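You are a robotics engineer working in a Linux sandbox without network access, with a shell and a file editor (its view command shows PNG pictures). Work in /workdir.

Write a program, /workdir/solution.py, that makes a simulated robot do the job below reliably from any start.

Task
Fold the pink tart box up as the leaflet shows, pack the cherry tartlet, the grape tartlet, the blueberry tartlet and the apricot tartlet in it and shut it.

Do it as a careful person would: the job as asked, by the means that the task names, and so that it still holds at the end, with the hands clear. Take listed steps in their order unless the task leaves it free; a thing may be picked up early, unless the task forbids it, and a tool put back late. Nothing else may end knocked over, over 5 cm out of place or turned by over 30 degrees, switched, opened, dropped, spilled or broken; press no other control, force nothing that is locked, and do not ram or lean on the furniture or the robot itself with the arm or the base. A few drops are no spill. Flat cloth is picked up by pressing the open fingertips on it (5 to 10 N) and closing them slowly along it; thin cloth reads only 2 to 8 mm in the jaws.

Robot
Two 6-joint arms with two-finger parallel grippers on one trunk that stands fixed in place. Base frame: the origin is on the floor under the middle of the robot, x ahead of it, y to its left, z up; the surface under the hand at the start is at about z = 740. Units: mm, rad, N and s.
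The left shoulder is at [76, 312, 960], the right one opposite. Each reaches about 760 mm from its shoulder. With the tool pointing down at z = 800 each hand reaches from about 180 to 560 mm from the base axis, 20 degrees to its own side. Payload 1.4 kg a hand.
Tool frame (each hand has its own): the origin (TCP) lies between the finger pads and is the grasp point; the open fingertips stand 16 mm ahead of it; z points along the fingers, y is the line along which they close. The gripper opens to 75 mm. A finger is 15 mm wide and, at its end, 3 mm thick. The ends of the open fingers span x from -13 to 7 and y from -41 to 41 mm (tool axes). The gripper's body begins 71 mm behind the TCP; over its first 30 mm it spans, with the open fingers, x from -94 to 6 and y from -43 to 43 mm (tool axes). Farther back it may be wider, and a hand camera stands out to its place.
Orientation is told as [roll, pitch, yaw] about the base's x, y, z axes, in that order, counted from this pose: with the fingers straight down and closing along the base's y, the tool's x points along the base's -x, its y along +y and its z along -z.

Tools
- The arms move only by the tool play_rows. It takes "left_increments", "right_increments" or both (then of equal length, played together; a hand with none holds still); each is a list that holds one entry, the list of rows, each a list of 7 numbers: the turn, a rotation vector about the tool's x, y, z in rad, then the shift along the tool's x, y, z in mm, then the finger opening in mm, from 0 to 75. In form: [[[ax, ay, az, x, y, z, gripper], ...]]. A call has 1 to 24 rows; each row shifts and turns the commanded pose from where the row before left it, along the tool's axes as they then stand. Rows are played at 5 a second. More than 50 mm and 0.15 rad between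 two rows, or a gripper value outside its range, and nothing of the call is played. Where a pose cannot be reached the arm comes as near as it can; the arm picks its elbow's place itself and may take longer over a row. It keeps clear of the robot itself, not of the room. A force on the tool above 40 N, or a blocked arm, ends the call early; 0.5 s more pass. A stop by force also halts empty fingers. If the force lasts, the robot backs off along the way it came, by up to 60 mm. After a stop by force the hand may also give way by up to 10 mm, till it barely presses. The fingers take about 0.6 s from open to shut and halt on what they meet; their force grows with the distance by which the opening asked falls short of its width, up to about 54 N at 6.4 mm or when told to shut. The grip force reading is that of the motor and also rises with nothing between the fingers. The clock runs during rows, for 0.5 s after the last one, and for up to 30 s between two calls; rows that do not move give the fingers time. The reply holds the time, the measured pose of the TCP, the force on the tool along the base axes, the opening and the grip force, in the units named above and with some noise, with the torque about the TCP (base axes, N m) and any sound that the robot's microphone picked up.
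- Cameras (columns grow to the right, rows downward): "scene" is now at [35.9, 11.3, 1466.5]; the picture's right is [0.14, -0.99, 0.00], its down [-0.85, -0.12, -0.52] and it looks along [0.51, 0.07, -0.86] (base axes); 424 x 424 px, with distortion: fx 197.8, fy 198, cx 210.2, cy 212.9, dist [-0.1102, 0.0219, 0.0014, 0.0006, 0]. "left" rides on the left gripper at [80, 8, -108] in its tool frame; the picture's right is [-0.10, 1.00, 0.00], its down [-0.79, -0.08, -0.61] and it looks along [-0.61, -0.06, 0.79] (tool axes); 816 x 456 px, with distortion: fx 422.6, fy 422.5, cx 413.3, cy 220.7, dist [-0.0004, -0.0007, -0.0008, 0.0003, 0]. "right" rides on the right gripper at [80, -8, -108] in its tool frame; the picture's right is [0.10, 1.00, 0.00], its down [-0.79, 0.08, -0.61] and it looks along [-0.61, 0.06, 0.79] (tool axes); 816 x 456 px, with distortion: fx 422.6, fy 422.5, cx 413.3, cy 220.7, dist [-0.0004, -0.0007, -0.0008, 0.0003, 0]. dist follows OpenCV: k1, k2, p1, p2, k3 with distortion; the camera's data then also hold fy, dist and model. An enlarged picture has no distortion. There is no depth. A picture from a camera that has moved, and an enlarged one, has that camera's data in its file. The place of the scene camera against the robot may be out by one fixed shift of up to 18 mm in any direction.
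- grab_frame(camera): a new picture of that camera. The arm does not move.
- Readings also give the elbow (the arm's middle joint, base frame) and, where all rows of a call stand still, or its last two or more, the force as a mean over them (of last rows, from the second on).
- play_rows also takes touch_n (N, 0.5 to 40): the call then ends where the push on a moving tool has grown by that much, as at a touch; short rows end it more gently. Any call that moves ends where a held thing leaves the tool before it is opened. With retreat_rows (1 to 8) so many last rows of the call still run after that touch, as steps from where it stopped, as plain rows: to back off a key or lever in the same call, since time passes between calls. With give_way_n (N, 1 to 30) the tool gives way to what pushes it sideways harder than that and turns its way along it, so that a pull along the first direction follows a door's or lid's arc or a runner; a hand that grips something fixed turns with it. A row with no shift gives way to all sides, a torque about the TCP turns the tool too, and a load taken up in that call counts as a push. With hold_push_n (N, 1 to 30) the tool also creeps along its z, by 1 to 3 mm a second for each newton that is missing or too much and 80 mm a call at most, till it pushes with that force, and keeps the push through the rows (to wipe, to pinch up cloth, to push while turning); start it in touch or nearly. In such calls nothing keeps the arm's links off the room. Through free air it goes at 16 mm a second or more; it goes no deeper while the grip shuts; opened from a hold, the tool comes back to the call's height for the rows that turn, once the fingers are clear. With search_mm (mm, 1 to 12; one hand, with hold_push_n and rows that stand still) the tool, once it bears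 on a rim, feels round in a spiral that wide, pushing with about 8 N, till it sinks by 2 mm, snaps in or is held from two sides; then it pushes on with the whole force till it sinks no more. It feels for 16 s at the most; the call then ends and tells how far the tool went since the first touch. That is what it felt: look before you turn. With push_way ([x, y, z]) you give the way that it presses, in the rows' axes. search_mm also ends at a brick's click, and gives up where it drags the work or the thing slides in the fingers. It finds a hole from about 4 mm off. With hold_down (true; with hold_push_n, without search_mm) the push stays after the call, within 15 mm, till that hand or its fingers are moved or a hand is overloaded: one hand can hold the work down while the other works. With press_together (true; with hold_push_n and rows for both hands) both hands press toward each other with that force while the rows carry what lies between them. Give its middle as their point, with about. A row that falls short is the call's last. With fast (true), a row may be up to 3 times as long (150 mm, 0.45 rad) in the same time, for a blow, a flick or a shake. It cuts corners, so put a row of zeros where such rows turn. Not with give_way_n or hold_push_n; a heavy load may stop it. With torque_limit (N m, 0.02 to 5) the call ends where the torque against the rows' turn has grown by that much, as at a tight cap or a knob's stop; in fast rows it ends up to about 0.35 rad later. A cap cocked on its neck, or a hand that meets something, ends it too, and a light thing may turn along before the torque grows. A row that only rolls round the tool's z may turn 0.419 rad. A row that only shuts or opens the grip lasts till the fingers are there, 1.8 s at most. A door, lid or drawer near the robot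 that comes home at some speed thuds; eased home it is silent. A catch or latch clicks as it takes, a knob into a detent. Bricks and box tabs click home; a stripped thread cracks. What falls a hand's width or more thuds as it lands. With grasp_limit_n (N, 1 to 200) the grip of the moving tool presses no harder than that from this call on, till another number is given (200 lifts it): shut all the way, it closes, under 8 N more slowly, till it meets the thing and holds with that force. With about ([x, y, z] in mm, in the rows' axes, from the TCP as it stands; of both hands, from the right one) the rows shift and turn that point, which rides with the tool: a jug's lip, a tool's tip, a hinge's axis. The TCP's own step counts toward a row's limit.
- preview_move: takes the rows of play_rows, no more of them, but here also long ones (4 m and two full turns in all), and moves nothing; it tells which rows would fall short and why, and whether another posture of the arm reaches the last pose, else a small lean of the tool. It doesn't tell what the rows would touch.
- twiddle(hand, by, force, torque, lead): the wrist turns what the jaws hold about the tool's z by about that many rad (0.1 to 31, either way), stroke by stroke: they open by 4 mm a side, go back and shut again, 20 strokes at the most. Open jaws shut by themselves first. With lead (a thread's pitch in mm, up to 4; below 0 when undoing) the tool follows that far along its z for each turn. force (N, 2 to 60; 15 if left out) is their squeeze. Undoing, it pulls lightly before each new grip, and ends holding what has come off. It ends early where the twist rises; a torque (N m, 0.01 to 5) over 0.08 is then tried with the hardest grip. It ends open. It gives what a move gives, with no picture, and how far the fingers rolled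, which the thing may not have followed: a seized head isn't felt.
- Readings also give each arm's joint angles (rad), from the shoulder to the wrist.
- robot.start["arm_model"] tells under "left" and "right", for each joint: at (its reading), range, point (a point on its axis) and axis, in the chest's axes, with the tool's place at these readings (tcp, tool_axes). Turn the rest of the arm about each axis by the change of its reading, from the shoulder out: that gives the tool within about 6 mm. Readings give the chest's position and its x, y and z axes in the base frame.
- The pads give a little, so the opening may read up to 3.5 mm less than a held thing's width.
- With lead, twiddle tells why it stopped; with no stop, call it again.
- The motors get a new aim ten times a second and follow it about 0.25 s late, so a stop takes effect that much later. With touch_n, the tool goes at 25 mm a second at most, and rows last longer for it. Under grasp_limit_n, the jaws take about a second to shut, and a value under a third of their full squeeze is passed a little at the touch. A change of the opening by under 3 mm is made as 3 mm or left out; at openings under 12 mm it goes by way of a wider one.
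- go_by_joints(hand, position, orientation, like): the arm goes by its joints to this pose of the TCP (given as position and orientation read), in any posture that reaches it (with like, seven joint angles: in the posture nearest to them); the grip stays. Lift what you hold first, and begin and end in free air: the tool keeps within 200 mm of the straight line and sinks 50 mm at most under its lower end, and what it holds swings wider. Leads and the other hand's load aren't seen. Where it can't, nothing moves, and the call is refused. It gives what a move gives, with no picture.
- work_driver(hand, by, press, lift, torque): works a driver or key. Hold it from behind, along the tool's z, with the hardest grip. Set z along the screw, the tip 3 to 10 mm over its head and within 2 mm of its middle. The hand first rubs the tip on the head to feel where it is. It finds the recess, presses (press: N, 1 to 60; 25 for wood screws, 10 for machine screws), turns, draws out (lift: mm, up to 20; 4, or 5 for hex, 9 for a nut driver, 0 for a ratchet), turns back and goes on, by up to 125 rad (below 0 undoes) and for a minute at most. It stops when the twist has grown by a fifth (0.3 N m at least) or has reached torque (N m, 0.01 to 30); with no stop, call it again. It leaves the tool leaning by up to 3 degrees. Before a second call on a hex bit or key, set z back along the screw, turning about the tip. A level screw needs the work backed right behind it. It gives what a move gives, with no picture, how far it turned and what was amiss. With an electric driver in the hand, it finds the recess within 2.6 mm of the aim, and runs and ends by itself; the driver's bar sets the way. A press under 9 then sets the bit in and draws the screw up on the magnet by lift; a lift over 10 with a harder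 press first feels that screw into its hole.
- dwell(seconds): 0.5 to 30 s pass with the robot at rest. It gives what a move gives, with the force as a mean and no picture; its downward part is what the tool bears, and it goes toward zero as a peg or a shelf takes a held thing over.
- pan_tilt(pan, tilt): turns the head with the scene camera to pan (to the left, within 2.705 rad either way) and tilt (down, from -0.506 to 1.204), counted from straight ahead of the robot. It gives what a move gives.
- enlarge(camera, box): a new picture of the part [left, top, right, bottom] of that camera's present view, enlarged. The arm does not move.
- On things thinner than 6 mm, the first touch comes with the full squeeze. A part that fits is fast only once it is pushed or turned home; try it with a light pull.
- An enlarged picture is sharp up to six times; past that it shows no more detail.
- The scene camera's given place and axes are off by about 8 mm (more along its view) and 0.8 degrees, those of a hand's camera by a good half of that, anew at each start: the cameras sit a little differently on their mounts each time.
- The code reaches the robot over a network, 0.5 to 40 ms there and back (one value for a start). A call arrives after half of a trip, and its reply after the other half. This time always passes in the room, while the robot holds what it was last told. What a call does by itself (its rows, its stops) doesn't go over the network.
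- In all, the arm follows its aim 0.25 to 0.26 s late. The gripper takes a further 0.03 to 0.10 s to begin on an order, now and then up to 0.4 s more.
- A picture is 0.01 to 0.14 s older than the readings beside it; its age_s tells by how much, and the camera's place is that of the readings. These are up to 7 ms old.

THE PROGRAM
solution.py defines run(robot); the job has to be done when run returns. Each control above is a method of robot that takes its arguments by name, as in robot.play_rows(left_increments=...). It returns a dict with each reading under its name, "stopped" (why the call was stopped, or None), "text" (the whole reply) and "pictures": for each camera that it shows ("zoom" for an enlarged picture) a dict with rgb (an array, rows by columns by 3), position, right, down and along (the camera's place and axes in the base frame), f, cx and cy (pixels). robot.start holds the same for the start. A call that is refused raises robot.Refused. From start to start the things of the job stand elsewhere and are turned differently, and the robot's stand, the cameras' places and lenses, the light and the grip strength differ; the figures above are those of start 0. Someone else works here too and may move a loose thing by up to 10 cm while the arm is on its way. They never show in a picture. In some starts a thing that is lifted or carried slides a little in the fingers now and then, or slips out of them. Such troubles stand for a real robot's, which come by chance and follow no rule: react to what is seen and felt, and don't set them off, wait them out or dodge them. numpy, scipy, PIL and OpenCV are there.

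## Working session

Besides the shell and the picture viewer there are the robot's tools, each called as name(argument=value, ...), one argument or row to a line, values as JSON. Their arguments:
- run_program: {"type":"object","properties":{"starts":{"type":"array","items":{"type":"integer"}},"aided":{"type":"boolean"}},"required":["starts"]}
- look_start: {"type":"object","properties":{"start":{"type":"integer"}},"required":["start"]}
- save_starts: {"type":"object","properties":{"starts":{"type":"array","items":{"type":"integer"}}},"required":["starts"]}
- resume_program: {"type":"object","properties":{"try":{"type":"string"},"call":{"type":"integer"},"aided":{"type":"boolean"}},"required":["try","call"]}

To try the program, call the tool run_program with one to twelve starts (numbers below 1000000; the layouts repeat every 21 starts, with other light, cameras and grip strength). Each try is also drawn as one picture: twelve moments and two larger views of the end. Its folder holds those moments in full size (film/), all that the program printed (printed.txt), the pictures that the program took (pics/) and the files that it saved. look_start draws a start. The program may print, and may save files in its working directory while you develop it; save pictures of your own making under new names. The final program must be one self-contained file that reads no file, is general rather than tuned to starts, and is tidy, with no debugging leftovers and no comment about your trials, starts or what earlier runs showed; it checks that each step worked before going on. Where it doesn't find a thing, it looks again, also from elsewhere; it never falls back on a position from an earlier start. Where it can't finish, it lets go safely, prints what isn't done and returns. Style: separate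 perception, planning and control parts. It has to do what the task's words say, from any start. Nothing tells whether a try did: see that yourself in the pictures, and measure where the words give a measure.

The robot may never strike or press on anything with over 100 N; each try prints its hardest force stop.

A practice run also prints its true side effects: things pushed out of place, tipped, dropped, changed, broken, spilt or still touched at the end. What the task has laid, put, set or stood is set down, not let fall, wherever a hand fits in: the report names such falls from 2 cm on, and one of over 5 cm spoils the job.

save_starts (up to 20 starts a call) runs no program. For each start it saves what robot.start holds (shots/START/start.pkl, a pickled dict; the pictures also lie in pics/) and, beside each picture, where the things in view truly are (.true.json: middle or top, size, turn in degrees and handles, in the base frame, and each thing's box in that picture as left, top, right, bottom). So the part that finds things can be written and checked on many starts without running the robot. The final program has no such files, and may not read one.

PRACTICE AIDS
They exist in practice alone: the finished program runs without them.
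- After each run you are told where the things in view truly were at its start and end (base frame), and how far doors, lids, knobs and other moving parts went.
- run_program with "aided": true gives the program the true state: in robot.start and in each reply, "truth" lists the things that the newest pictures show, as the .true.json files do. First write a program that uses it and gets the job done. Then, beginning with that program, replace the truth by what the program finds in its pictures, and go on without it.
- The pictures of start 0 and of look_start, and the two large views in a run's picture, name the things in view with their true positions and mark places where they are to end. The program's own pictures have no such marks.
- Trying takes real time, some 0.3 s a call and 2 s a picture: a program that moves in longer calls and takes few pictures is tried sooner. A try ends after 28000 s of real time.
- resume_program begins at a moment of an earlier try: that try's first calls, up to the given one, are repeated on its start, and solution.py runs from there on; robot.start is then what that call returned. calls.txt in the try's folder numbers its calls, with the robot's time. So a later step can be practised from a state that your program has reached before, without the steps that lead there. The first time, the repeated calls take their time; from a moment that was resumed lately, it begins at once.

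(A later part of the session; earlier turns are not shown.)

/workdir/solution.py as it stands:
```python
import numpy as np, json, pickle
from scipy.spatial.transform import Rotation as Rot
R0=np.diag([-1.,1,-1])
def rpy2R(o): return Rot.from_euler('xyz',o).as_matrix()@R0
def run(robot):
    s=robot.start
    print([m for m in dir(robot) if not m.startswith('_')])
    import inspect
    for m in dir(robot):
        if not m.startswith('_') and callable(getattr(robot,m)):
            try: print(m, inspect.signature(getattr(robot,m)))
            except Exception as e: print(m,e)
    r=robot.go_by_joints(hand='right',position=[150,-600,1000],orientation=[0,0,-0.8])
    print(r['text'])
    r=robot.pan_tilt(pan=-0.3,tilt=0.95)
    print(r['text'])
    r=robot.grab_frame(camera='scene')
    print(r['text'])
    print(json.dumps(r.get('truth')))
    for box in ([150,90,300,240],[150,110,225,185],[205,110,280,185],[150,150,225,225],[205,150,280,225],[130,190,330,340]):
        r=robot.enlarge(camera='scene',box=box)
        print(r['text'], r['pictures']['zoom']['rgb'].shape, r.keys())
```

```bash
cd /workdir; ls -R runs/003_start0 | head -50; cut -c1-400 runs/003_start0/printed.txt | head -80; cat runs/003_start0/calls.txt; python3 -c "
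import glob,numpy as np
from PIL import Image
fs=sorted(glob.glob('runs/003_start0/pics/*.png'))
fs=[f for f in fs if 'zoom' in f or 'scene' in f][-8:]
print(fs)
ims=[np.array(Image.open(f).convert('RGB')) for f in fs]
Image.fromarray(np.vstack([np.hstack(ims[:4]),np.hstack(ims[4:])])).save('tmp/a.png')
"
```

```text
runs/003_start0:
calls.txt
film
film.png
pics
printed.txt
solution.py

runs/003_start0/film:
00_0s.png
01_0s.png
02_0s.png
03_3s.png
04_3s.png
05_3s.png
06_3s.png
07_3s.png
08_3s.png
09_3s.png
10_3s.png
11_3s.png

runs/003_start0/pics:
000_left.json
000_left.png
000_right.json
000_right.png
000_scene.json
000_scene.png
003_scene.json
003_scene.png
004_zoom.json
004_zoom.png
005_zoom.json
005_zoom.png
006_zoom.json
006_zoom.png
007_zoom.json
007_zoom.png
008_zoom.json
008_zoom.png
009_zoom.json
009_zoom.png
['Refused', 'start']
Refused no signature found for builtin type <class '__main__.Refused'>
clock: 1.9
left_position: [317.5, 530.1, 952.4]
left_orientation: [0.017, 0.0, 0.014]
left_contact_force: [-0.3, -0.2, -0.2]
left_wrist_torque: [0.0, 0.04, -0.01]
left_opening: 74.9
left_grip_force: 0.1
left_joint angles: [-0.648, 0.408, 0.0, 1.44, 1.283, 1.585, -0.634]
left_elbow: [160.0, 375.2, 1202.0]
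right_position: [149.6, -603.3, 992.8]
right_orientation: [-0.009, 0.016, -0.822]
right_contact_force: [1.1, -2.8, 0.0]
right_wrist_torque: [-0.08, 0.01, -0.05]
right_opening: 74.9
right_grip_force: 0.0
right_joint angles: [-1.222, 0.339, 0.0, 1.379, 1.435, 1.585, -0.4]
right_elbow: [97.0, -400.9, 1208.9]
chest position: [-0.0, -0.0, 960.1]
chest axes: [[1.0, -0.0002, 0.0], [0.0002, 1.0, 0.0], [0.0, 0.0, 1.0]]
head pan, tilt: [0.136, 1.026]
clock: 3.2
left_position: [317.4, 530.2, 952.4]
left_orientation: [0.017, 0.0, 0.014]
left_contact_force: [0.6, -0.2, 0.4]
left_wrist_torque: [0.03, 0.03, 0.05]
left_opening: 74.9
left_grip_force: 0.0
left_joint angles: [-0.648, 0.408, 0.0, 1.44, 1.283, 1.585, -0.634]
left_elbow: [160.0, 375.2, 1202.0]
right_position: [149.4, -603.0, 993.3]
right_orientation: [-0.003, 0.014, -0.81]
right_contact_force: [1.1, -2.5, -0.9]
right_wrist_torque: [-0.08, 0.02, 0.0]
right_opening: 74.9
right_grip_force: 0.0
right_joint angles: [-1.223, 0.337, 0.0, 1.379, 1.436, 1.58, -0.414]
right_elbow: [97.0, -400.9, 1208.9]
chest position: [-0.0, -0.0, 960.1]
chest axes: [[1.0, 0.0, 0.0], [0.0, 1.0, 0.0], [0.0, 0.0, 1.0]]
head pan, tilt: [-0.302, 0.948]
taken
[{"name": "pink tart box", "centre": [360.0, -191.0, 742.0], "size": [163.0, 173.0, 3.0], "yaw": 180.0, "tilt": 0, "foot_top_z": [740.0, 743.0]}, {"name": "cherry tartlet", "centre": [362.0, 165.0, 762.0], "size": [54.0, 53.0, 20.0], "yaw": -51.0, "tilt": 0, "foot_top_z": [752.0, 772.0]}, {"name": "pink tart box inside", "top": [360.0, -193.0, 743.0], "size": [136.0, 136.0], "yaw": 180.0}, {"name"
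2.65 times; it has an f, cx and cy of its own (424, 424, 3) dict_keys(['stopped', 'text', '2.65 times; it has an f, cx and cy of its own', 'truth', 'pictures'])
5.33 times; it has an f, cx and cy of its own (424, 424, 3) dict_keys(['stopped', 'text', '5.33 times; it has an f, cx and cy of its own', 'truth', 'pictures'])
5.31 times; it has an f, cx and cy of its own (424, 424, 3) dict_keys(['stopped', 'text', '5.31 times; it has an f, cx and cy of its own', 'truth', 'pictures'])
5.54 times; it has an f, cx and cy of its own (424, 424, 3) dict_keys(['stopped', 'text', '5.54 times; it has an f, cx and cy of its own', 'truth', 'pictures'])
5.52 times; it has an f, cx and cy of its own (424, 424, 3) dict_keys(['stopped', 'text', '5.52 times; it has an f, cx and cy of its own', 'truth', 'pictures'])
1.97 times; it has an f, cx and cy of its own (424, 424, 3) dict_keys(['stopped', 'text', '1.97 times; it has an f, cx and cy of its own', 'truth', 'pictures'])
1 1.9 s go_by_joints
2 3.2 s pan_tilt
3 3.2 s grab_frame
4 3.2 s enlarge
5 3.2 s enlarge
6 3.3 s enlarge
7 3.3 s enlarge
8 3.3 s enlarge
9 3.3 s enlarge
['runs/003_start0/pics/000_scene.png', 'runs/003_start0/pics/003_scene.png', 'runs/003_start0/pics/004_zoom.png', 'runs/003_start0/pics/005_zoom.png', 'runs/003_start0/pics/006_zoom.png', 'runs/003_start0/pics/007_zoom.png', 'runs/003_start0/pics/008_zoom.png', 'runs/003_start0/pics/009_zoom.png']
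```

View /workdir/tmp/a.png

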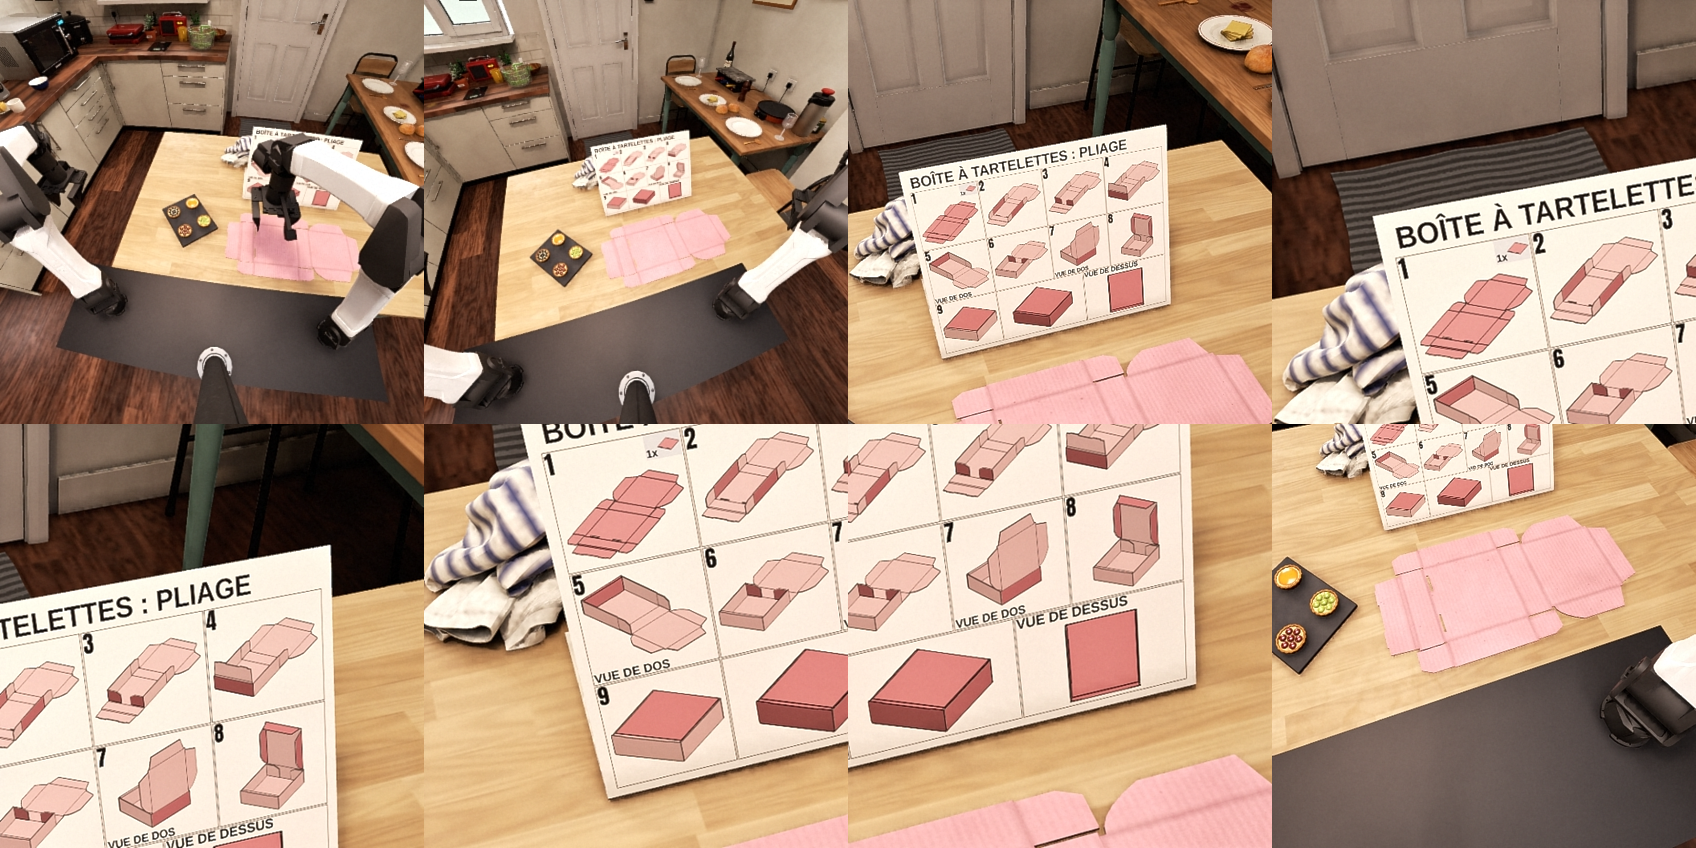

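View /workdir/runs/003_start0/film.png

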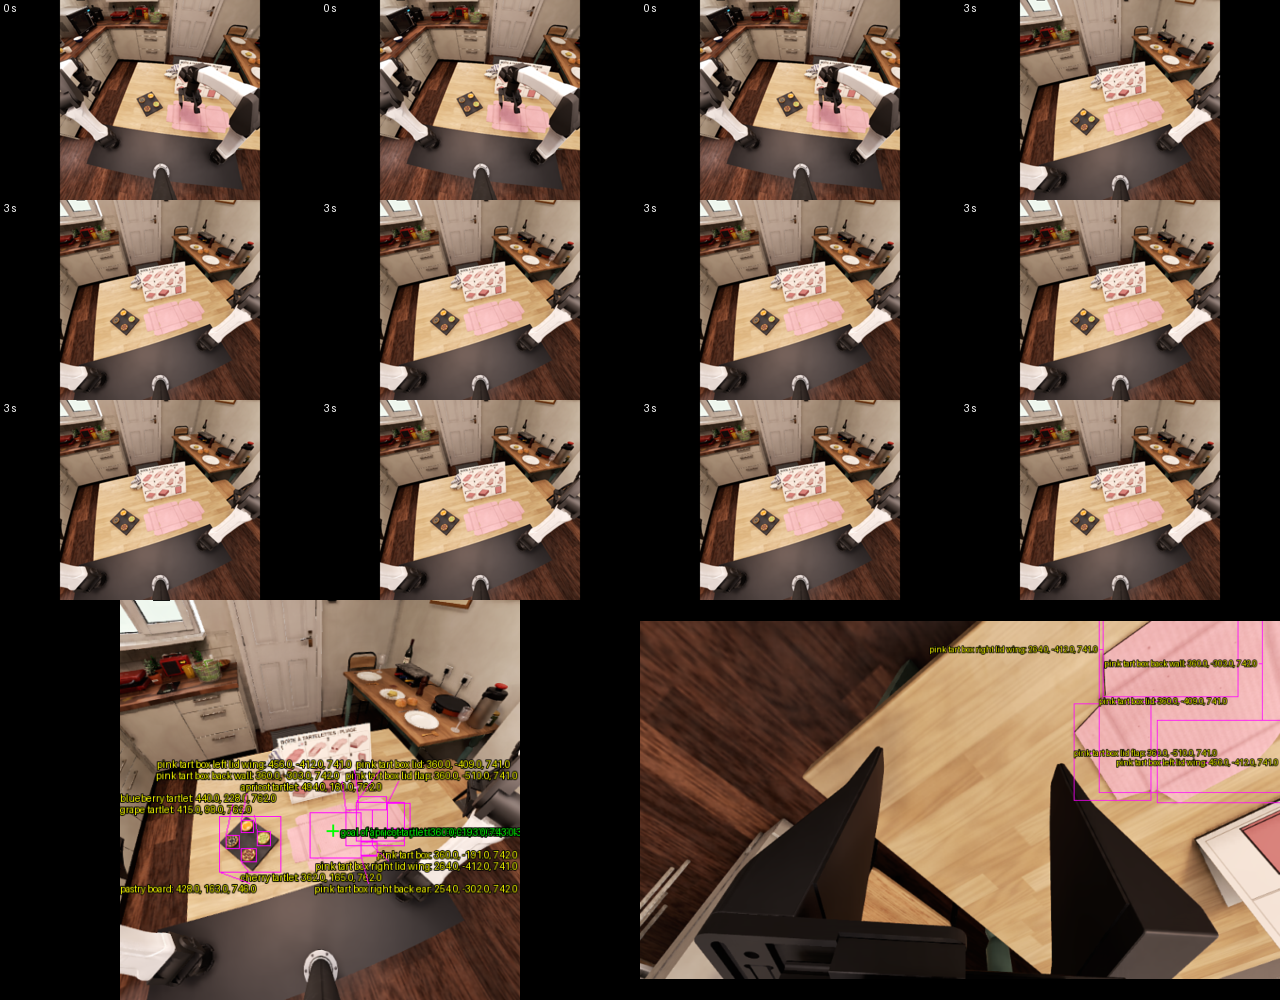

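```bash
cd /workdir; pip list 2>/dev/null | head -40; which gcc g++ cc; mkdir -p dev; cat > dev/lib0.py <<'EOF'
import numpy as np, json, pickle, time
from scipy.spatial.transform import Rotation as Rot
R0=np.diag([-1.,1,-1])
def rpy2R(o): return Rot.from_euler('xyz',o).as_matrix()@R0
def R2rpy(R): return Rot.from_matrix(R@R0).as_euler('xyz')
class Log:
    def __init__(s,robot):
        s.r=robot; s.log=[]; s.start=robot.start; s.Refused=robot.Refused; s.last=dict(robot.start)
    def __getattr__(s,n):
        f=getattr(s.r,n)
        def g(**k):
            r=f(**k)
            s.last.update(r)
            e={a:b for a,b in r.items() if a!='pictures'}
            e['cams']={c:{a:b for a,b in p.items() if a!='rgb'} for c,p in (r.get('pictures') or {}).items()}
            s.log.append((n,k,e))
            return r
        return g
    def save(s): pickle.dump(s.log,open('log.pkl','wb'))
def brief(r,h):
    return f"t={r['clock']} {h} p={r[h+'_position']} o={r[h+'_orientation']} F={r[h+'_contact_force']} g={r[h+'_opening']} stop={r['stopped']}"
EOF
cat > dev/e.py <<'EOF'
def run(robot):
    R=Log(robot)
    r=R.go_by_joints(hand='right',position=[360,-191,1000],orientation=[0,0,0]); print(brief(r,'right'))
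    for i in range(3):
        r=R.play_rows(right_increments=[[[0,0,0,0,0,0,75]]*2]); print(brief(r,'right'), list(r['pictures']))
    print(r['text'])
    for d in ([0,0,0,0,0,20],[0,0,0,0,0,-20],[0,0,0,0,0,-20],[0,0,0,0,0,20],[0,0,0,20,0,0],[0,0,0,-20,0,0],[0,0,0,0,20,0],[0,0,0,0,-20,0]):
        r=R.play_rows(right_increments=[[d+[75]]]); print(d,brief(r,'right'))
    r=R.go_by_joints(hand='right',position=[400,-191,900],orientation=[0,-0.5,0]); print(brief(r,'right'))
    R.grab_frame(camera='right')
    for b in ([200,0,600,224],[200,100,600,324]):
        R.enlarge(camera='right',box=b)
    r=R.go_by_joints(hand='right',position=[380,-150,900],orientation=[0,0.5,0]); print(brief(r,'right'))
    R.grab_frame(camera='right')
    r=R.go_by_joints(hand='right',position=[380,-390,900],orientation=[0,0.5,0]); print(brief(r,'right'))
    R.grab_frame(camera='right')
    r=R.go_by_joints(hand='right',position=[380,-100,950],orientation=[0,0,1.57]); print(brief(r,'right'))
    r=R.go_by_joints(hand='left',position=[380,150,980],orientation=[-0.9,0,0]); print(brief(r,'left'))
    R.grab_frame(camera='left')
    R.grab_frame(camera='scene')
    R.save()
EOF
cat dev/lib0.py dev/e.py > solution.py
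```

```text
which: no gcc in (/usr/local/sbin:/usr/local/bin:/usr/sbin:/usr/bin:/sbin:/bin)
which: no g++ in (/usr/local/sbin:/usr/local/bin:/usr/sbin:/usr/bin:/sbin:/bin)
which: no cc in (/usr/local/sbin:/usr/local/bin:/usr/sbin:/usr/bin:/sbin:/bin)
```

run_program(
  starts=[0],
  aided=true,
)

```text
start 0: the program crashed; ended at 11 s after 17 calls; force stops 0; side effects: none; picture: runs/004_start0/film.png
truly, at the start (base frame, mm): pink tart box middle [360.0, -191.0, 742.0], turned 180.0 degrees; cherry tartlet middle [362.0, 165.0, 762.0], turned -51.0 degrees; pink tart box inside top [360.0, -193.0, 743.0], turned 180.0 degrees; grape tartlet middle [415.0, 98.0, 762.0], turned -28.0 degrees; blueberry tartlet middle [440.0, 228.0, 762.0], turned -5.0 degrees; apricot tartlet middle [494.0, 160.0, 762.0], turned 18.0 degrees; pink tart box front wall middle [360.0, -80.0, 741.0], turned to 0.0 degrees (shut 90.0, open 0.0); pink tart box right front ear middle [254.0, -79.0, 741.0], turned to 0.0 degrees (shut 90.0, open 0.0); pink tart box wall top middle [360.0, -52.0, 741.0], turned to -0.0 degrees (shut 90.0, open 0.0); pink tart box right side middle [254.0, -191.0, 742.0], turned to -0.0 degrees (shut 90.0, open 0.0); pink tart box inner wall middle [360.0, -25.0, 741.0], turned to -0.0 degrees (shut 90.0, open 0.0); pink tart box left front ear middle [466.0, -79.0, 741.0], turned to 0.0 degrees (shut 90.0, open 0.0); pink tart box left side middle [466.0, -191.0, 742.0], turned to -0.0 degrees (shut 90.0, open 0.0); pink tart box back wall middle [360.0, -303.0, 742.0], turned to -0.0 degrees (shut 90.0, open 0.0); pink tart box right back ear middle [254.0, -302.0, 742.0], turned to -0.0 degrees (shut 90.0, open 0.0);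 pink tart box left back ear middle [466.0, -302.0, 742.0], turned to -0.0 degrees (shut 90.0, open 0.0)
truly, at the end (base frame, mm): pink tart box middle [360.0, -191.0, 742.0], turned 180.0 degrees; cherry tartlet middle [362.0, 165.0, 762.0], turned -51.0 degrees; pink tart box inside top [360.0, -193.0, 743.0], turned 180.0 degrees; grape tartlet middle [415.0, 98.0, 762.0], turned -28.0 degrees; blueberry tartlet middle [440.0, 228.0, 762.0], turned -5.0 degrees; apricot tartlet middle [494.0, 160.0, 762.0], turned 18.0 degrees; pink tart box left side middle [466.0, -191.0, 742.0], turned to -0.0 degrees (shut 90.0, open 0.0); pink tart box back wall middle [360.0, -303.0, 742.0], turned to -0.0 degrees (shut 90.0, open 0.0); pink tart box front wall middle [360.0, -80.0, 741.0], turned to 0.0 degrees (shut 90.0, open 0.0); pink tart box left back ear middle [466.0, -302.0, 742.0], turned to -0.0 degrees (shut 90.0, open 0.0); pink tart box right side middle [254.0, -191.0, 742.0], turned to -0.0 degrees (shut 90.0, open 0.0); pink tart box left front ear middle [466.0, -79.0, 741.0], turned to 0.0 degrees (shut 90.0, open 0.0); pink tart box wall top middle [360.0, -52.0, 741.0], turned to -0.0 degrees (shut 90.0, open 0.0); pink tart box right back ear middle [254.0, -302.0, 742.0], turned to -0.0 degrees (shut 90.0, open 0.0); pink tart box inner wall middle [360.0, -25.0, 741.0], turned to -0.0 degrees (shut 90.0, open 0.0); pink tart box right front ear middle [254.0, -79.0, 741.0], turned to 0.0 degrees (shut 90.0, open 0.0)
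truly, parts that move: pink tart box front wall turns from 90 (shut) to 0 (open) degrees: 0 at the start, 0 to 0 on the way, 0 at the end; pink tart box right front ear turns from 90 (shut) to 0 (open) degrees: 0 at the start, 0 to 0 on the way, 0 at the end; pink tart box wall top turns from 90 (shut) to 0 (open) degrees: -0 at the start, -0 to -0 on the way, -0 at the end; pink tart box right side turns from 90 (shut) to 0 (open) degrees: -0 at the start, -0 to -0 on the way, -0 at the end; pink tart box inner wall turns from 90 (shut) to 0 (open) degrees: -0 at the start, -0 to -0 on the way, -0 at the end; pink tart box left front ear turns from 90 (shut) to 0 (open) degrees: 0 at the start, 0 to 0 on the way, 0 at the end; pink tart box left side turns from 90 (shut) to 0 (open) degrees: -0 at the start, -0 to -0 on the way, -0 at the end; pink tart box back wall turns from 90 (shut) to 0 (open) degrees: -0 at the start, -0 to -0 on the way, -0 at the end
force: [-0.2, 0.14, 0.07]
left_wrist_torque: [0.0, 0.02, 0.02]
left_opening: 74.9
left_grip_force: 0.1
left_joint angles: [-0.648, 0.408, 0.0, 1.44, 1.283, 1.585, -0.634]
left_elbow: [160.0, 375.2, 1202.0]
right_position: [360.7, -193.0, 1002.3]
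right_orientation: [0.002, -0.021, -0.012]
right_contact_force: [-3.5, -2.0, -2.0]
right_mean force: [-3.95, -1.49, -1.83]
right_wrist_torque: [-0.02, -0.02, -0.04]
right_opening: 74.9
right_grip_force: 0.0
right_joint angles: [0.302, 0.332, 0.0, 1.344, 1.445, 1.576, 0.314]
right_elbow: [161.1, -267.9, 1210.2]
right joints allow a turn about the tool's z of: [1.745, -2.443]
chest position: [-0.0, -0.0, 960.1]
chest axes: [[1.0, 0.0, 0.0], [0.0, 1.0, 0.0], [0.0, 0.0, 1.0]]
head pan, tilt: [0.136, 1.026]
[0, 0, 0, 0, 0, 20] t=4.4 right p=[357.7, -193.9, 985.7] o=[-0.005, -0.002, -0.012] F=[0.5, 0.0, 1.8] g=74.9 stop=None
[0, 0, 0, 0, 0, -20] t=5.1 right p=[362.1, -192.5, 1000.6] o=[0.004, -0.026, -0.012] F=[-3.7, -1.4, -1.3] g=74.9 stop=None
[0, 0, 0, 0, 0, -20] t=5.8 right p=[366.7, -191.0, 1019.1] o=[0.011, -0.051, -0.012] F=[-5.2, -1.4, -3.5] g=74.9 stop=None
[0, 0, 0, 0, 0, 20] t=6.5 right p=[358.8, -193.4, 1004.9] o=[-0.005, -0.004, -0.012] F=[1.1, 0.2, 1.5] g=74.9 stop=None
[0, 0, 0, 20, 0, 0] t=7.3 right p=[340.4, -193.5, 996.4] o=[-0.013, 0.021, 0.003] F=[4.5, -0.5, 2.9] g=74.9 stop=None
[0, 0, 0, -20, 0, 0] t=8.0 right p=[357.8, -190.3, 1001.0] o=[0.0, -0.015, -0.002] F=[-5.8, -0.5, -2.8] g=74.9 stop=None
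[0, 0, 0, 0, 20, 0] t=8.7 right p=[360.2, -173.9, 1001.1] o=[0.002, -0.017, 0.01] F=[-5.5, -1.5, -3.7] g=74.9 stop=None
[0, 0, 0, 0, -20, 0] t=9.4 right p=[362.7, -189.8, 999.6] o=[-0.004, -0.005, -0.012] F=[3.1, 1.7, 0.3] g=74.9 stop=None
t=10.6 right p=[387.8, -193.7, 891.7] o=[-0.007, -0.424, 0.0] F=[5.1, 0.5, -0.2] g=74.9 stop=None
Traceback (most recent call last):
  File "solution.py", line 34, in run
    r=R.go_by_joints(hand='right',position=[380,-150,900],orientation=[0,0.5,0]); print(brief(r,'right'))
  File "solution.py", line 12, in g
    r=f(**k)
Refused: it found no way there; nothing moved
```

```bash
cd /workdir; head -8 runs/004_start0/printed.txt; ls runs/004_start0/pics; python3 -c "
import glob,numpy as np
from PIL import Image
fs=sorted(glob.glob('runs/004_start0/pics/*.png'))[-3:]
print(fs)
ims=[np.array(Image.open(f).convert('RGB')) for f in fs]
print([i.shape for i in ims])
Image.fromarray(np.vstack([i[:,:800] for i in ims])).save('tmp/a.png')
"
```

```text
t=0.9 right p=[366.2, -190.3, 1003.1] o=[0.011, -0.049, -0.035] F=[-4.7, -2.0, -1.8] g=74.9 stop=None
t=1.9 right p=[360.6, -193.1, 1002.3] o=[0.002, -0.021, -0.012] F=[-3.8, -1.6, -2.1] g=74.9 stop=None []
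t=2.8 right p=[360.7, -193.1, 1002.3] o=[0.002, -0.021, -0.012] F=[-3.7, -0.9, -2.1] g=74.9 stop=None []
t=3.7 right p=[360.7, -193.0, 1002.3] o=[0.002, -0.021, -0.012] F=[-3.5, -2.0, -2.0] g=74.9 stop=None []
clock: 3.7
left_position: [317.4, 530.2, 952.4]
left_orientation: [0.017, 0.0, 0.014]
left_contact_force: [-0.4, 0.2, 0.0]
000_left.json
000_left.png
000_right.json
000_right.png
000_scene.json
000_scene.png
016_right.json
016_right.png
017_zoom.json
017_zoom.png
018_zoom.json
018_zoom.png
['runs/004_start0/pics/016_right.png', 'runs/004_start0/pics/017_zoom.png', 'runs/004_start0/pics/018_zoom.png']
[(456, 816, 3), (453, 816, 3), (453, 816, 3)]
```

View /workdir/tmp/a.png

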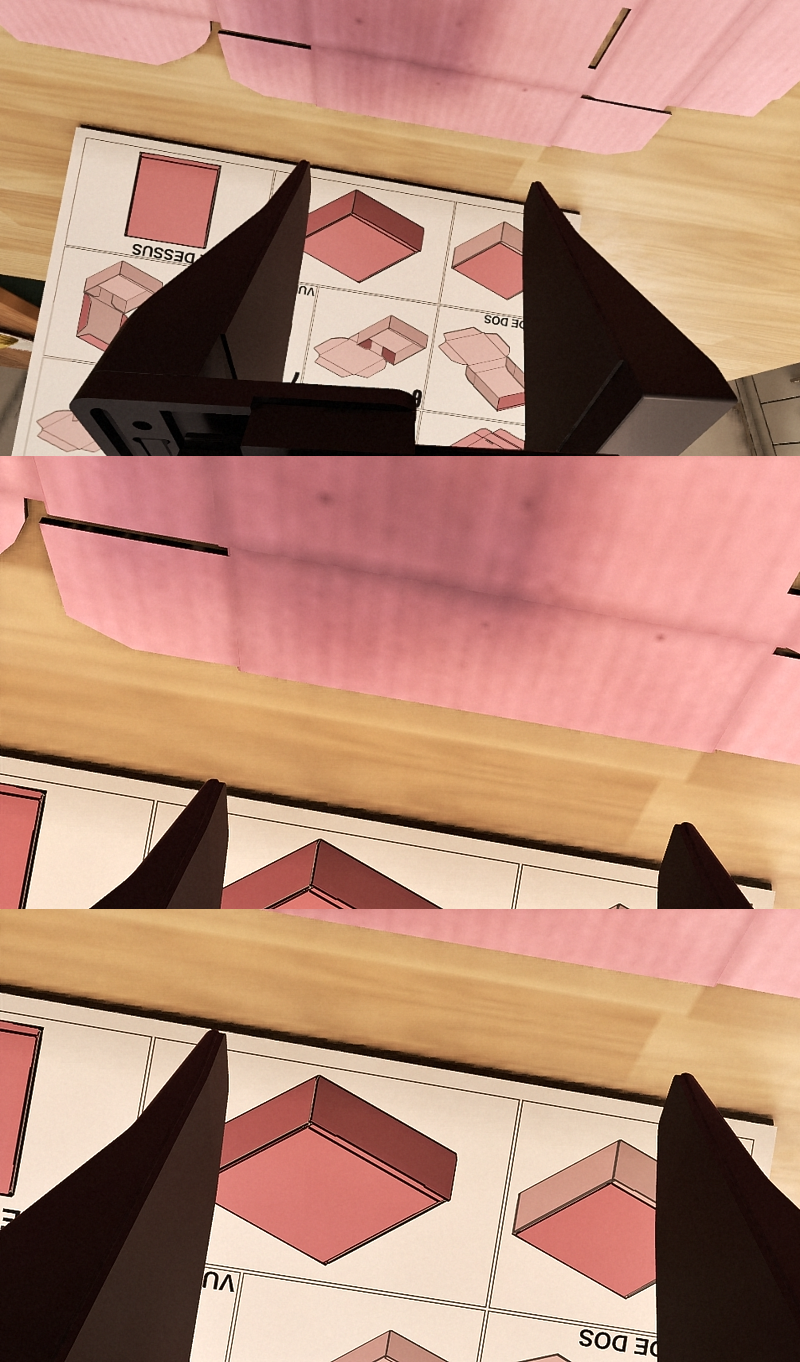

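```bash
cd /workdir; cat > dev/kin.py <<'EOF'
import numpy as np, pickle
from scipy.spatial.transform import Rotation as Rot
R0=np.diag([-1.,1,-1])
def rpy2R(o): return Rot.from_euler('xyz',o).as_matrix()@R0
def R2rpy(R): return Rot.from_matrix(R@R0).as_euler('xyz')
def rotv(v):
    v=np.asarray(v,float); a=np.linalg.norm(v)
    if a<1e-12: return np.eye(3)
    k=v/a; K=np.array([[0,-k[2],k[1]],[k[2],0,-k[0]],[-k[1],k[0],0]])
    return np.eye(3)+np.sin(a)*K+(1-np.cos(a))*K@K
IDX=[0,1,3,4,5,6]
class Kin:
    def __init__(s,start,hand):
        m=start['arm_model'][hand]
        s.c=np.array(start['chest position'])
        s.at=np.array(m['at'])[IDX]; s.rng=np.array(m['range'])[IDX]
        s.pt=np.array(m['point'])[IDX]+s.c; s.ax=np.array(m['axis'])[IDX]
        s.ax/=np.linalg.norm(s.ax,axis=1)[:,None]
        s.tcp=np.array(m['tcp'])+s.c
        U,_,V=np.linalg.svd(np.array(m['tool_axes']).T); s.R=U@V
    def fk(s,q,full=False):
        R=np.eye(3); t=np.zeros(3); P=[];A=[]
        for i in range(6):
            P.append(R@s.pt[i]+t); A.append(R@s.ax[i])
            Ri=rotv(s.ax[i]*(q[i]-s.at[i])); t=t+R@(s.pt[i]-Ri@s.pt[i]); R=R@Ri
        p=R@s.tcp+t; Rt=R@s.R
        if full: return p,Rt,np.array(P),np.array(A)
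        return p,Rt
    def jac(s,q):
        p,R,P,A=s.fk(q,True)
        return p,R,np.vstack([np.cross(A,p-P).T,A.T])
    def ik(s,p,R,q0=None,clip=True):
        q=np.array(s.at if q0 is None else q0,float)
        for it in range(80):
            pp,RR,J=s.jac(q)
            e=np.r_[(p-pp)/200,Rot.from_matrix(R@RR.T).as_rotvec()]
            if np.linalg.norm(e)<1e-5: break
            J[:3]/=200
            dq=np.linalg.solve(J.T@J+1e-3*np.eye(6),J.T@e)
            dq*=min(1,0.4/np.abs(dq).max())
            q=q+dq
            if clip: q=np.clip(q,s.rng[:,0],s.rng[:,1])
        return q,np.linalg.norm(e)
    def margin(s,q): return np.minimum(q-s.rng[:,0],s.rng[:,1]-q).min()
EOF
python3 - <<'EOF'
import sys; sys.path.insert(0,'dev')
from kin import *
np.set_printoptions(precision=3,suppress=True,linewidth=150)
for st in (0,1,5):
  d=pickle.load(open(f'shots/{st}/start.pkl','rb'))
  for h in ('left','right'):
    K=Kin(d,h)
    p,R,P,A=K.fk(np.zeros(6),True)
    print(h,p,R2rpy(R)); 
    if st==0: print(P);print(A)
d=pickle.load(open(f'shots/0/start.pkl','rb'))
K=Kin(d,'right')
p,R=K.fk([0.302, 0.332, 1.344, 1.445, 1.576, 0.314]); print(p,R2rpy(R))
p,R=K.fk([-1.223, 0.337, 1.379, 1.436, 1.58, -0.414]); print(p,R2rpy(R))
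for h in ('right','left'):
  K=Kin(d,h)
  for x in (250,360,460,560,620):
    for y in (-100,-200,-300,-400):
      ok=[]
      for pit in np.arange(-1.5,1.0,0.1):
        q,e=K.ik(np.array([x,y,765.]),rpy2R([0,pit,0]),[0,0.8,1.2,0.8,1.57,0])
        if e<1e-3: ok.append(round(pit,1))
      print(h,x,y,(ok[0],ok[-1]) if ok else None)
EOF
```

```text
left [  64.103  133.727 1543.11 ] [ 1.571  0.    -3.141]
[[  60.     300.     919.2  ]
 [  80.     299.927  960.1  ]
 [  80.007  300.01  1224.117]
 [  20.009  299.991 1469.143]
 [ -19.491  300.014 1543.154]
 [  20.057  264.722 1543.094]]
[[ 0.  0. -1.]
 [-0.  1.  0.]
 [-0.  1.  0.]
 [-0.  1.  0.]
 [-1. -0.  0.]
 [-0.  1. -0.]]
right [  64.049 -133.677 1543.108] [-1.571 -0.     3.142]
[[  60.    -300.     919.2  ]
 [  79.972 -299.974  960.1  ]
 [  80.024 -299.947 1224.095]
 [  20.041 -299.931 1469.063]
 [ -19.518 -299.989 1543.067]
 [  19.991 -264.694 1543.093]]
[[ 0.  0.  1.]
 [ 0.  1.  0.]
 [ 0.  1. -0.]
 [ 0.  1. -0.]
 [ 1. -0. -0.]
 [ 0.  1.  0.]]
left [  63.911  133.687 1543.055] [1.571 0.    3.141]
right [  63.818 -133.68  1542.931] [-1.571  0.    -3.142]
left [  64.082  133.82  1543.082] [ 1.571  0.    -3.142]
right [  64.241 -133.591 1542.891] [-1.571 -0.    -3.142]
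[ 360.871 -192.976 1002.391] [ 0.001 -0.021 -0.012]
[ 149.423 -603.29   993.419] [-0.004  0.013 -0.809]
right 250 -100 (np.float64(-1.4), np.float64(0.9))
right 250 -200 (np.float64(-0.7), np.float64(0.9))
right 250 -300 (np.float64(-0.5), np.float64(0.9))
right 250 -400 (np.float64(-0.7), np.float64(0.9))
right 360 -100 (np.float64(-1.3), np.float64(0.5))
right 360 -200 (np.float64(-1.1), np.float64(0.6))
right 360 -300 (np.float64(-1.0), np.float64(0.7))
right 360 -400 (np.float64(-1.1), np.float64(0.6))
right 460 -100 (np.float64(-1.3), np.float64(0.2))
right 460 -200 (np.float64(-1.2), np.float64(0.3))
right 460 -300 (np.float64(-1.2), np.float64(0.3))
right 460 -400 (np.float64(-1.2), np.float64(0.3))
right 560 -100 (np.float64(-1.5), np.float64(-0.3))
right 560 -200 (np.float64(-1.4), np.float64(-0.1))
right 560 -300 (np.float64(-1.4), np.float64(-0.1))
right 560 -400 (np.float64(-1.4), np.float64(-0.1))
right 620 -100 (np.float64(-1.5), np.float64(-0.5))
right 620 -200 (np.float64(-1.5), np.float64(-0.4))
right 620 -300 (np.float64(-1.5), np.float64(-0.3))
right 620 -400 (np.float64(-1.5), np.float64(-0.4))
left 250 -100 (np.float64(-1.5), np.float64(0.5))
left 250 -200 (np.float64(-1.5), np.float64(-0.2))
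left 250 -300 None
left 250 -400 None
left 360 -100 (np.float64(-1.5), np.float64(0.0))
left 360 -200 (np.float64(-1.5), np.float64(-0.6))
left 360 -300 None
left 360 -400 None
left 460 -100 (np.float64(-1.5), np.float64(-0.4))
left 460 -200 (np.float64(-1.5), np.float64(-1.0))
left 460 -300 None
left 460 -400 None
left 560 -100 (np.float64(-1.5), np.float64(-0.8))
left 560 -200 None
left 560 -300 None
left 560 -400 None
left 620 -100 (np.float64(-1.5), np.float64(-1.1))
left 620 -200 None
left 620 -300 None
left 620 -400 None
```

```bash
cd /workdir; cat > dev/lib0.py <<'EOF'
import json, time
class Log:
    def __init__(s,robot):
        s.r=robot; s.log=[]; s.start=robot.start; s.Refused=robot.Refused; s.last=dict(robot.start); s.note=None
    def __getattr__(s,n):
        f=getattr(s.r,n)
        def g(**k):
            r=f(**k)
            s.last.update(r)
            e={a:b for a,b in r.items() if a!='pictures'}
            e['cams']={c:{a:b for a,b in p.items() if a!='rgb'} for c,p in (r.get('pictures') or {}).items()}
            s.log.append((n,k,e,s.note))
            return r
        return g
    def save(s): pickle.dump(s.log,open('log.pkl','wb'))
def brief(r,h):
    return f"t={r['clock']} {h} p={r[h+'_position']} o={r[h+'_orientation']} F={r[h+'_contact_force']} g={r[h+'_opening']} stop={r['stopped']}"
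class Mover:
    def __init__(s,R):
        s.R=R; s.cmd={}; s.grip={}
        for h in ('left','right'):
            s.cmd[h]=(np.array(R.start[h+'_position'],float),rpy2R(R.start[h+'_orientation'])); s.grip[h]=R.start[h+'_opening']
    def joints(s,h,p,Rm):
        r=s.R.go_by_joints(hand=h,position=list(map(float,p)),orientation=R2rpy(Rm).tolist()); s.cmd[h]=(np.array(p,float),Rm); return r
    def rows(s,h,way,step=30,turn=0.13):
        p,R=s.cmd[h]; out=[]
        for w in way:
            p1=np.array(w[0],float); R1=w[1]
            if len(w)>2: s.grip[h]=w[2]
            rv=Rot.from_matrix(R.T@R1).as_rotvec()
            n=int(max(1,np.ceil(np.linalg.norm(p1-p)/step-1e-6),np.ceil(np.linalg.norm(rv)/turn-1e-6)))
            d=(p1-p)/n
            for i in range(n):
                out.append([*(rv/n),*(R.T@d),min(75,s.grip[h])]); R=R@rotv(rv/n)
            p,R=p1,R1
        s.cmd[h]=(p,R)
        return [[float(x) for x in r] for r in out]
    def go(s,h,way,step=30,turn=0.13,**k):
        rows=s.rows(h,way,step,turn)
        for i in range(0,len(rows),24):
            r=s.R.play_rows(**{h+'_increments':[rows[i:i+24]]},**k)
            s.R.log[-1][2]['cmd']={a:(b[0].copy(),b[1].copy()) for a,b in s.cmd.items()}
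            if r['stopped']: print('STOP',r['stopped']); break
        return r
    def zoom(s,p,half,cam='scene'):
        c=s.R.last['pictures'][cam] if cam in s.R.last['pictures'] else s.cam
        s.cam=c
        u=project(c,np.array(p,float)[None])[0]
        return s.R.enlarge(camera=cam,box=[int(u[0]-half),int(u[1]-half),int(u[0]+half),int(u[1]+half)])
def project(c,P):
    d=P-np.array(c['position']); z=d@np.array(c['along']); x=d@np.array(c['right'])/z; y=d@np.array(c['down'])/z
    if c.get('dist') is not None:
        k1,k2,p1,p2,k3=c['dist']; r2=x*x+y*y; f=1+k1*r2+k2*r2**2+k3*r2**3
        x,y=x*f+2*p1*x*y+p2*(r2+2*x*x),y*f+p1*(r2+2*y*y)+2*p2*x*y
    return np.stack([c['cx']+c['f']*x,c['cy']+c.get('fy',c['f'])*y],1)
def run(robot):
    R=Log(robot)
    try: exp(R,Mover(R))
    finally: R.save()
EOF
cat > dev/e.py <<'EOF'
def exp(R,M):
    R.pan_tilt(pan=-0.3,tilt=0.8)
    R.grab_frame(camera='scene')
    c=R.last['pictures']['scene']; M.cam=c
    P=np.array([400,-130,1120.])
    v=P-c['position']; v/=np.linalg.norm(v)
    # tool z to the left, tool x toward the camera; then y toward the camera
    z=np.cross([0,0,1],v); z/=np.linalg.norm(z)
    for g,x in ((75,-v),(0,-v),(0,np.cross(v,z)),(75,np.cross(v,z))):
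        Rm=np.stack([x,np.cross(z,x),z],1)
        try:
            r=M.joints('right',P+60*z,Rm)
        except R.Refused as e:
            print(e); x=-x; Rm=np.stack([x,np.cross(z,x),z],1); r=M.joints('right',P+60*z,Rm)
        r=M.go('right',[(P+60*z,Rm,g)]*4); print(brief(r,'right'))
        M.zoom(P-10*z,55)
    M.joints('right',[300,-200,1000],rpy2R([0,0,0]))
    for p,o in (([330,-100,900],[0,0.25,0]),([330,-250,900],[0,0.25,0]),([330,-420,900],[0,0.25,0]),([250,-420,850],[0,0.3,0]),([250,-250,850],[0,0.3,0]),([250,-100,850],[0,0.3,0]),([430,-200,900],[0,-0.9,0])):
        r=M.go('right',[(p,rpy2R(o),75)]*2); print(brief(r,'right'))
        R.grab_frame(camera='right')
    for b in ([100,0,500,224],[300,0,700,224]): R.enlarge(camera='right',box=b)
    M.joints('right',[150,-600,1000],rpy2R([0,0,-0.8]))
    R.pan_tilt(pan=-0.6,tilt=1.05)
    R.grab_frame(camera='scene')
    for y in (-70,-200,-330,-460):
        for x in (290,430): M.zoom([x,y,743],24)
    M.zoom([360,-260,743],75)
EOF
cat dev/kin.py dev/lib0.py dev/e.py > solution.py
```

```text
(no output)
```

run_program(
  starts=[0],
)

```text
start 0: the program ran to its end; ended at 29 s after 47 calls; force stops 0; side effects: none; picture: runs/005_start0/film.png
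truly, at the start (base frame, mm): pink tart box middle [360.0, -191.0, 742.0], turned 180.0 degrees; cherry tartlet middle [362.0, 165.0, 762.0], turned -51.0 degrees; pink tart box inside top [360.0, -193.0, 743.0], turned 180.0 degrees; grape tartlet middle [415.0, 98.0, 762.0], turned -28.0 degrees; blueberry tartlet middle [440.0, 228.0, 762.0], turned -5.0 degrees; apricot tartlet middle [494.0, 160.0, 762.0], turned 18.0 degrees; pink tart box front wall middle [360.0, -80.0, 741.0], turned to 0.0 degrees (shut 90.0, open 0.0); pink tart box right front ear middle [254.0, -79.0, 741.0], turned to 0.0 degrees (shut 90.0, open 0.0); pink tart box wall top middle [360.0, -52.0, 741.0], turned to -0.0 degrees (shut 90.0, open 0.0); pink tart box right side middle [254.0, -191.0, 742.0], turned to -0.0 degrees (shut 90.0, open 0.0); pink tart box inner wall middle [360.0, -25.0, 741.0], turned to -0.0 degrees (shut 90.0, open 0.0); pink tart box left front ear middle [466.0, -79.0, 741.0], turned to 0.0 degrees (shut 90.0, open 0.0); pink tart box left side middle [466.0, -191.0, 742.0], turned to -0.0 degrees (shut 90.0, open 0.0); pink tart box back wall middle [360.0, -303.0, 742.0], turned to -0.0 degrees (shut 90.0, open 0.0); pink tart box right back ear middle [254.0, -302.0, 742.0], turned to -0.0 degrees (shut 90.0, open 0.0); pink tart box left back ear middle [466.0, -302.0, 742.0], turned to -0.0 degrees (shut 90.0, open 0.0)
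truly, at the end (base frame, mm): pink tart box middle [360.0, -191.0, 742.0], turned 180.0 degrees; cherry tartlet middle [362.0, 165.0, 762.0], turned -51.0 degrees; pink tart box inside top [360.0, -193.0, 743.0], turned 180.0 degrees; grape tartlet middle [415.0, 98.0, 762.0], turned -28.0 degrees; blueberry tartlet middle [440.0, 228.0, 762.0], turned -5.0 degrees; apricot tartlet middle [494.0, 160.0, 762.0], turned 18.0 degrees; pink tart box right lid wing middle [264.0, -412.0, 741.0], turned to 0.0 degrees (shut 90.0, open 0.0); pink tart box lid flap middle [360.0, -510.0, 741.0], turned to 0.0 degrees (shut 90.0, open 0.0); pink tart box lid middle [360.0, -409.0, 741.0], turned to 0.0 degrees (shut 90.0, open 0.0); pink tart box right back ear middle [254.0, -302.0, 742.0], turned to -0.0 degrees (shut 90.0, open 0.0); pink tart box left lid wing middle [456.0, -412.0, 741.0], turned to 0.0 degrees (shut 90.0, open 0.0); pink tart box back wall middle [360.0, -303.0, 742.0], turned to -0.0 degrees (shut 90.0, open 0.0); pastry board middle [428.0, 163.0, 746.0], turned -51.0 degrees
truly, parts that move: pink tart box front wall turns from 90 (shut) to 0 (open) degrees: 0 at the start, 0 to 0 on the way, 0 at the end; pink tart box right front ear turns from 90 (shut) to 0 (open) degrees: 0 at the start, 0 to 0 on the way, 0 at the end; pink tart box wall top turns from 90 (shut) to 0 (open) degrees: -0 at the start, -0 to -0 on the way, -0 at the end; pink tart box right side turns from 90 (shut) to 0 (open) degrees: -0 at the start, -0 to -0 on the way, -0 at the end; pink tart box inner wall turns from 90 (shut) to 0 (open) degrees: -0 at the start, -0 to -0 on the way, -0 at the end; pink tart box left front ear turns from 90 (shut) to 0 (open) degrees: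 0 at the start, 0 to 0 on the way, 0 at the end; pink tart box left side turns from 90 (shut) to 0 (open) degrees: -0 at the start, -0 to -0 on the way, -0 at the end; pink tart box back wall turns from 90 (shut) to 0 (open) degrees: -0 at the start, -0 to -0 on the way, -0 at the end
it found no way there; nothing moved
t=4.0 right p=[419.8, -71.5, 1119.0] o=[-1.56, -0.812, 2.845] F=[3.1, 1.5, 1.4] g=74.9 stop=None
it found no way there; nothing moved
t=6.5 right p=[419.5, -71.6, 1119.0] o=[-1.564, -0.806, 2.849] F=[3.3, 2.2, 0.9] g=0.0 stop=None
it found no way there; nothing moved
t=9.1 right p=[412.5, -71.7, 1117.2] o=[1.56, -0.782, -0.278] F=[-5.1, -0.6, -0.7] g=0.0 stop=None
it found no way there; nothing moved
t=11.5 right p=[412.8, -71.6, 1116.1] o=[1.559, -0.772, -0.274] F=[-3.9, -0.5, -0.3] g=74.9 stop=None
t=14.7 right p=[329.2, -103.9, 900.7] o=[-0.007, 0.237, 0.007] F=[-4.1, -2.8, -0.3] g=74.9 stop=None
t=16.4 right p=[329.0, -248.8, 897.5] o=[0.001, 0.276, -0.014] F=[4.9, 0.3, -0.7] g=74.9 stop=None
t=18.3 right p=[330.3, -416.9, 901.9] o=[0.004, 0.234, -0.014] F=[-5.1, 2.0, -1.2] g=74.9 stop=None
t=19.9 right p=[247.5, -414.9, 847.6] o=[0.023, 0.321, 0.003] F=[4.5, -0.7, -1.0] g=74.9 stop=None
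t=21.8 right p=[244.3, -253.7, 848.6] o=[-0.009, 0.323, 0.016] F=[-1.3, -0.1, -0.9] g=74.9 stop=None
t=23.6 right p=[252.0, -102.0, 850.5] o=[0.005, 0.277, 0.016] F=[-2.9, -2.5, 0.4] g=74.9 stop=None
t=26.3 right p=[427.6, -196.4, 894.1] o=[0.011, -0.871, -0.005] F=[3.8, 2.6, 0.2] g=74.9 stop=None
```

```bash
cd /workdir; cat > dev/mont.py <<'EOF'
import sys,glob,numpy as np
from PIL import Image, ImageDraw
def mont(fs,cols,out,scale=1.0,label=True):
    ims=[Image.open(f).convert('RGB') for f in fs]
    w=int(max(i.width for i in ims)*scale); h=int(max(i.height for i in ims)*scale)
    rows=(len(ims)+cols-1)//cols
    M=Image.new('RGB',(w*cols,h*rows))
    for k,(i,f) in enumerate(zip(ims,fs)):
        i=i.resize((int(i.width*scale),int(i.height*scale)),Image.LANCZOS)
        if label: 
            d=ImageDraw.Draw(i); t=f.split('/')[-1][:-4]; d.rectangle([0,0,6*len(t)+4,12],fill='black'); d.text((2,0),t,fill='yellow')
        M.paste(i,((k%cols)*w,(k//cols)*h))
    M.save(out)
if __name__=='__main__':
    # mont.py run pattern cols [scale] [from] [to] [out]
    a=sys.argv
    run=sorted(glob.glob(f'/workdir/runs/{a[1]}*'))[0]
    fs=sorted(glob.glob(f'{run}/pics/*{a[2]}*.png'),key=lambda f:int(f.split('/')[-1].split('_')[0]))
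    lo=int(a[5]) if len(a)>5 else 1; hi=int(a[6]) if len(a)>6 else 99999
    fs=[f for f in fs if lo<=int(f.split('/')[-1].split('_')[0])<=hi]
    print([f.split('/')[-1][:-4] for f in fs])
    mont(fs,int(a[3]),'/workdir/tmp/'+(a[7] if len(a)>7 else 'a')+'.png',float(a[4]) if len(a)>4 else 1)
EOF
ls runs/005_start0; python3 dev/mont.py 005 zoom 2 1.5 1 20 a; python3 dev/mont.py 005 right 2 0.9 1 50 b
```

```text
calls.txt
film
film.png
log.pkl
pics
printed.txt
solution.py
['006_zoom', '011_zoom', '015_zoom', '020_zoom']
['023_right', '025_right', '028_right', '030_right', '032_right', '035_right', '037_right']
```

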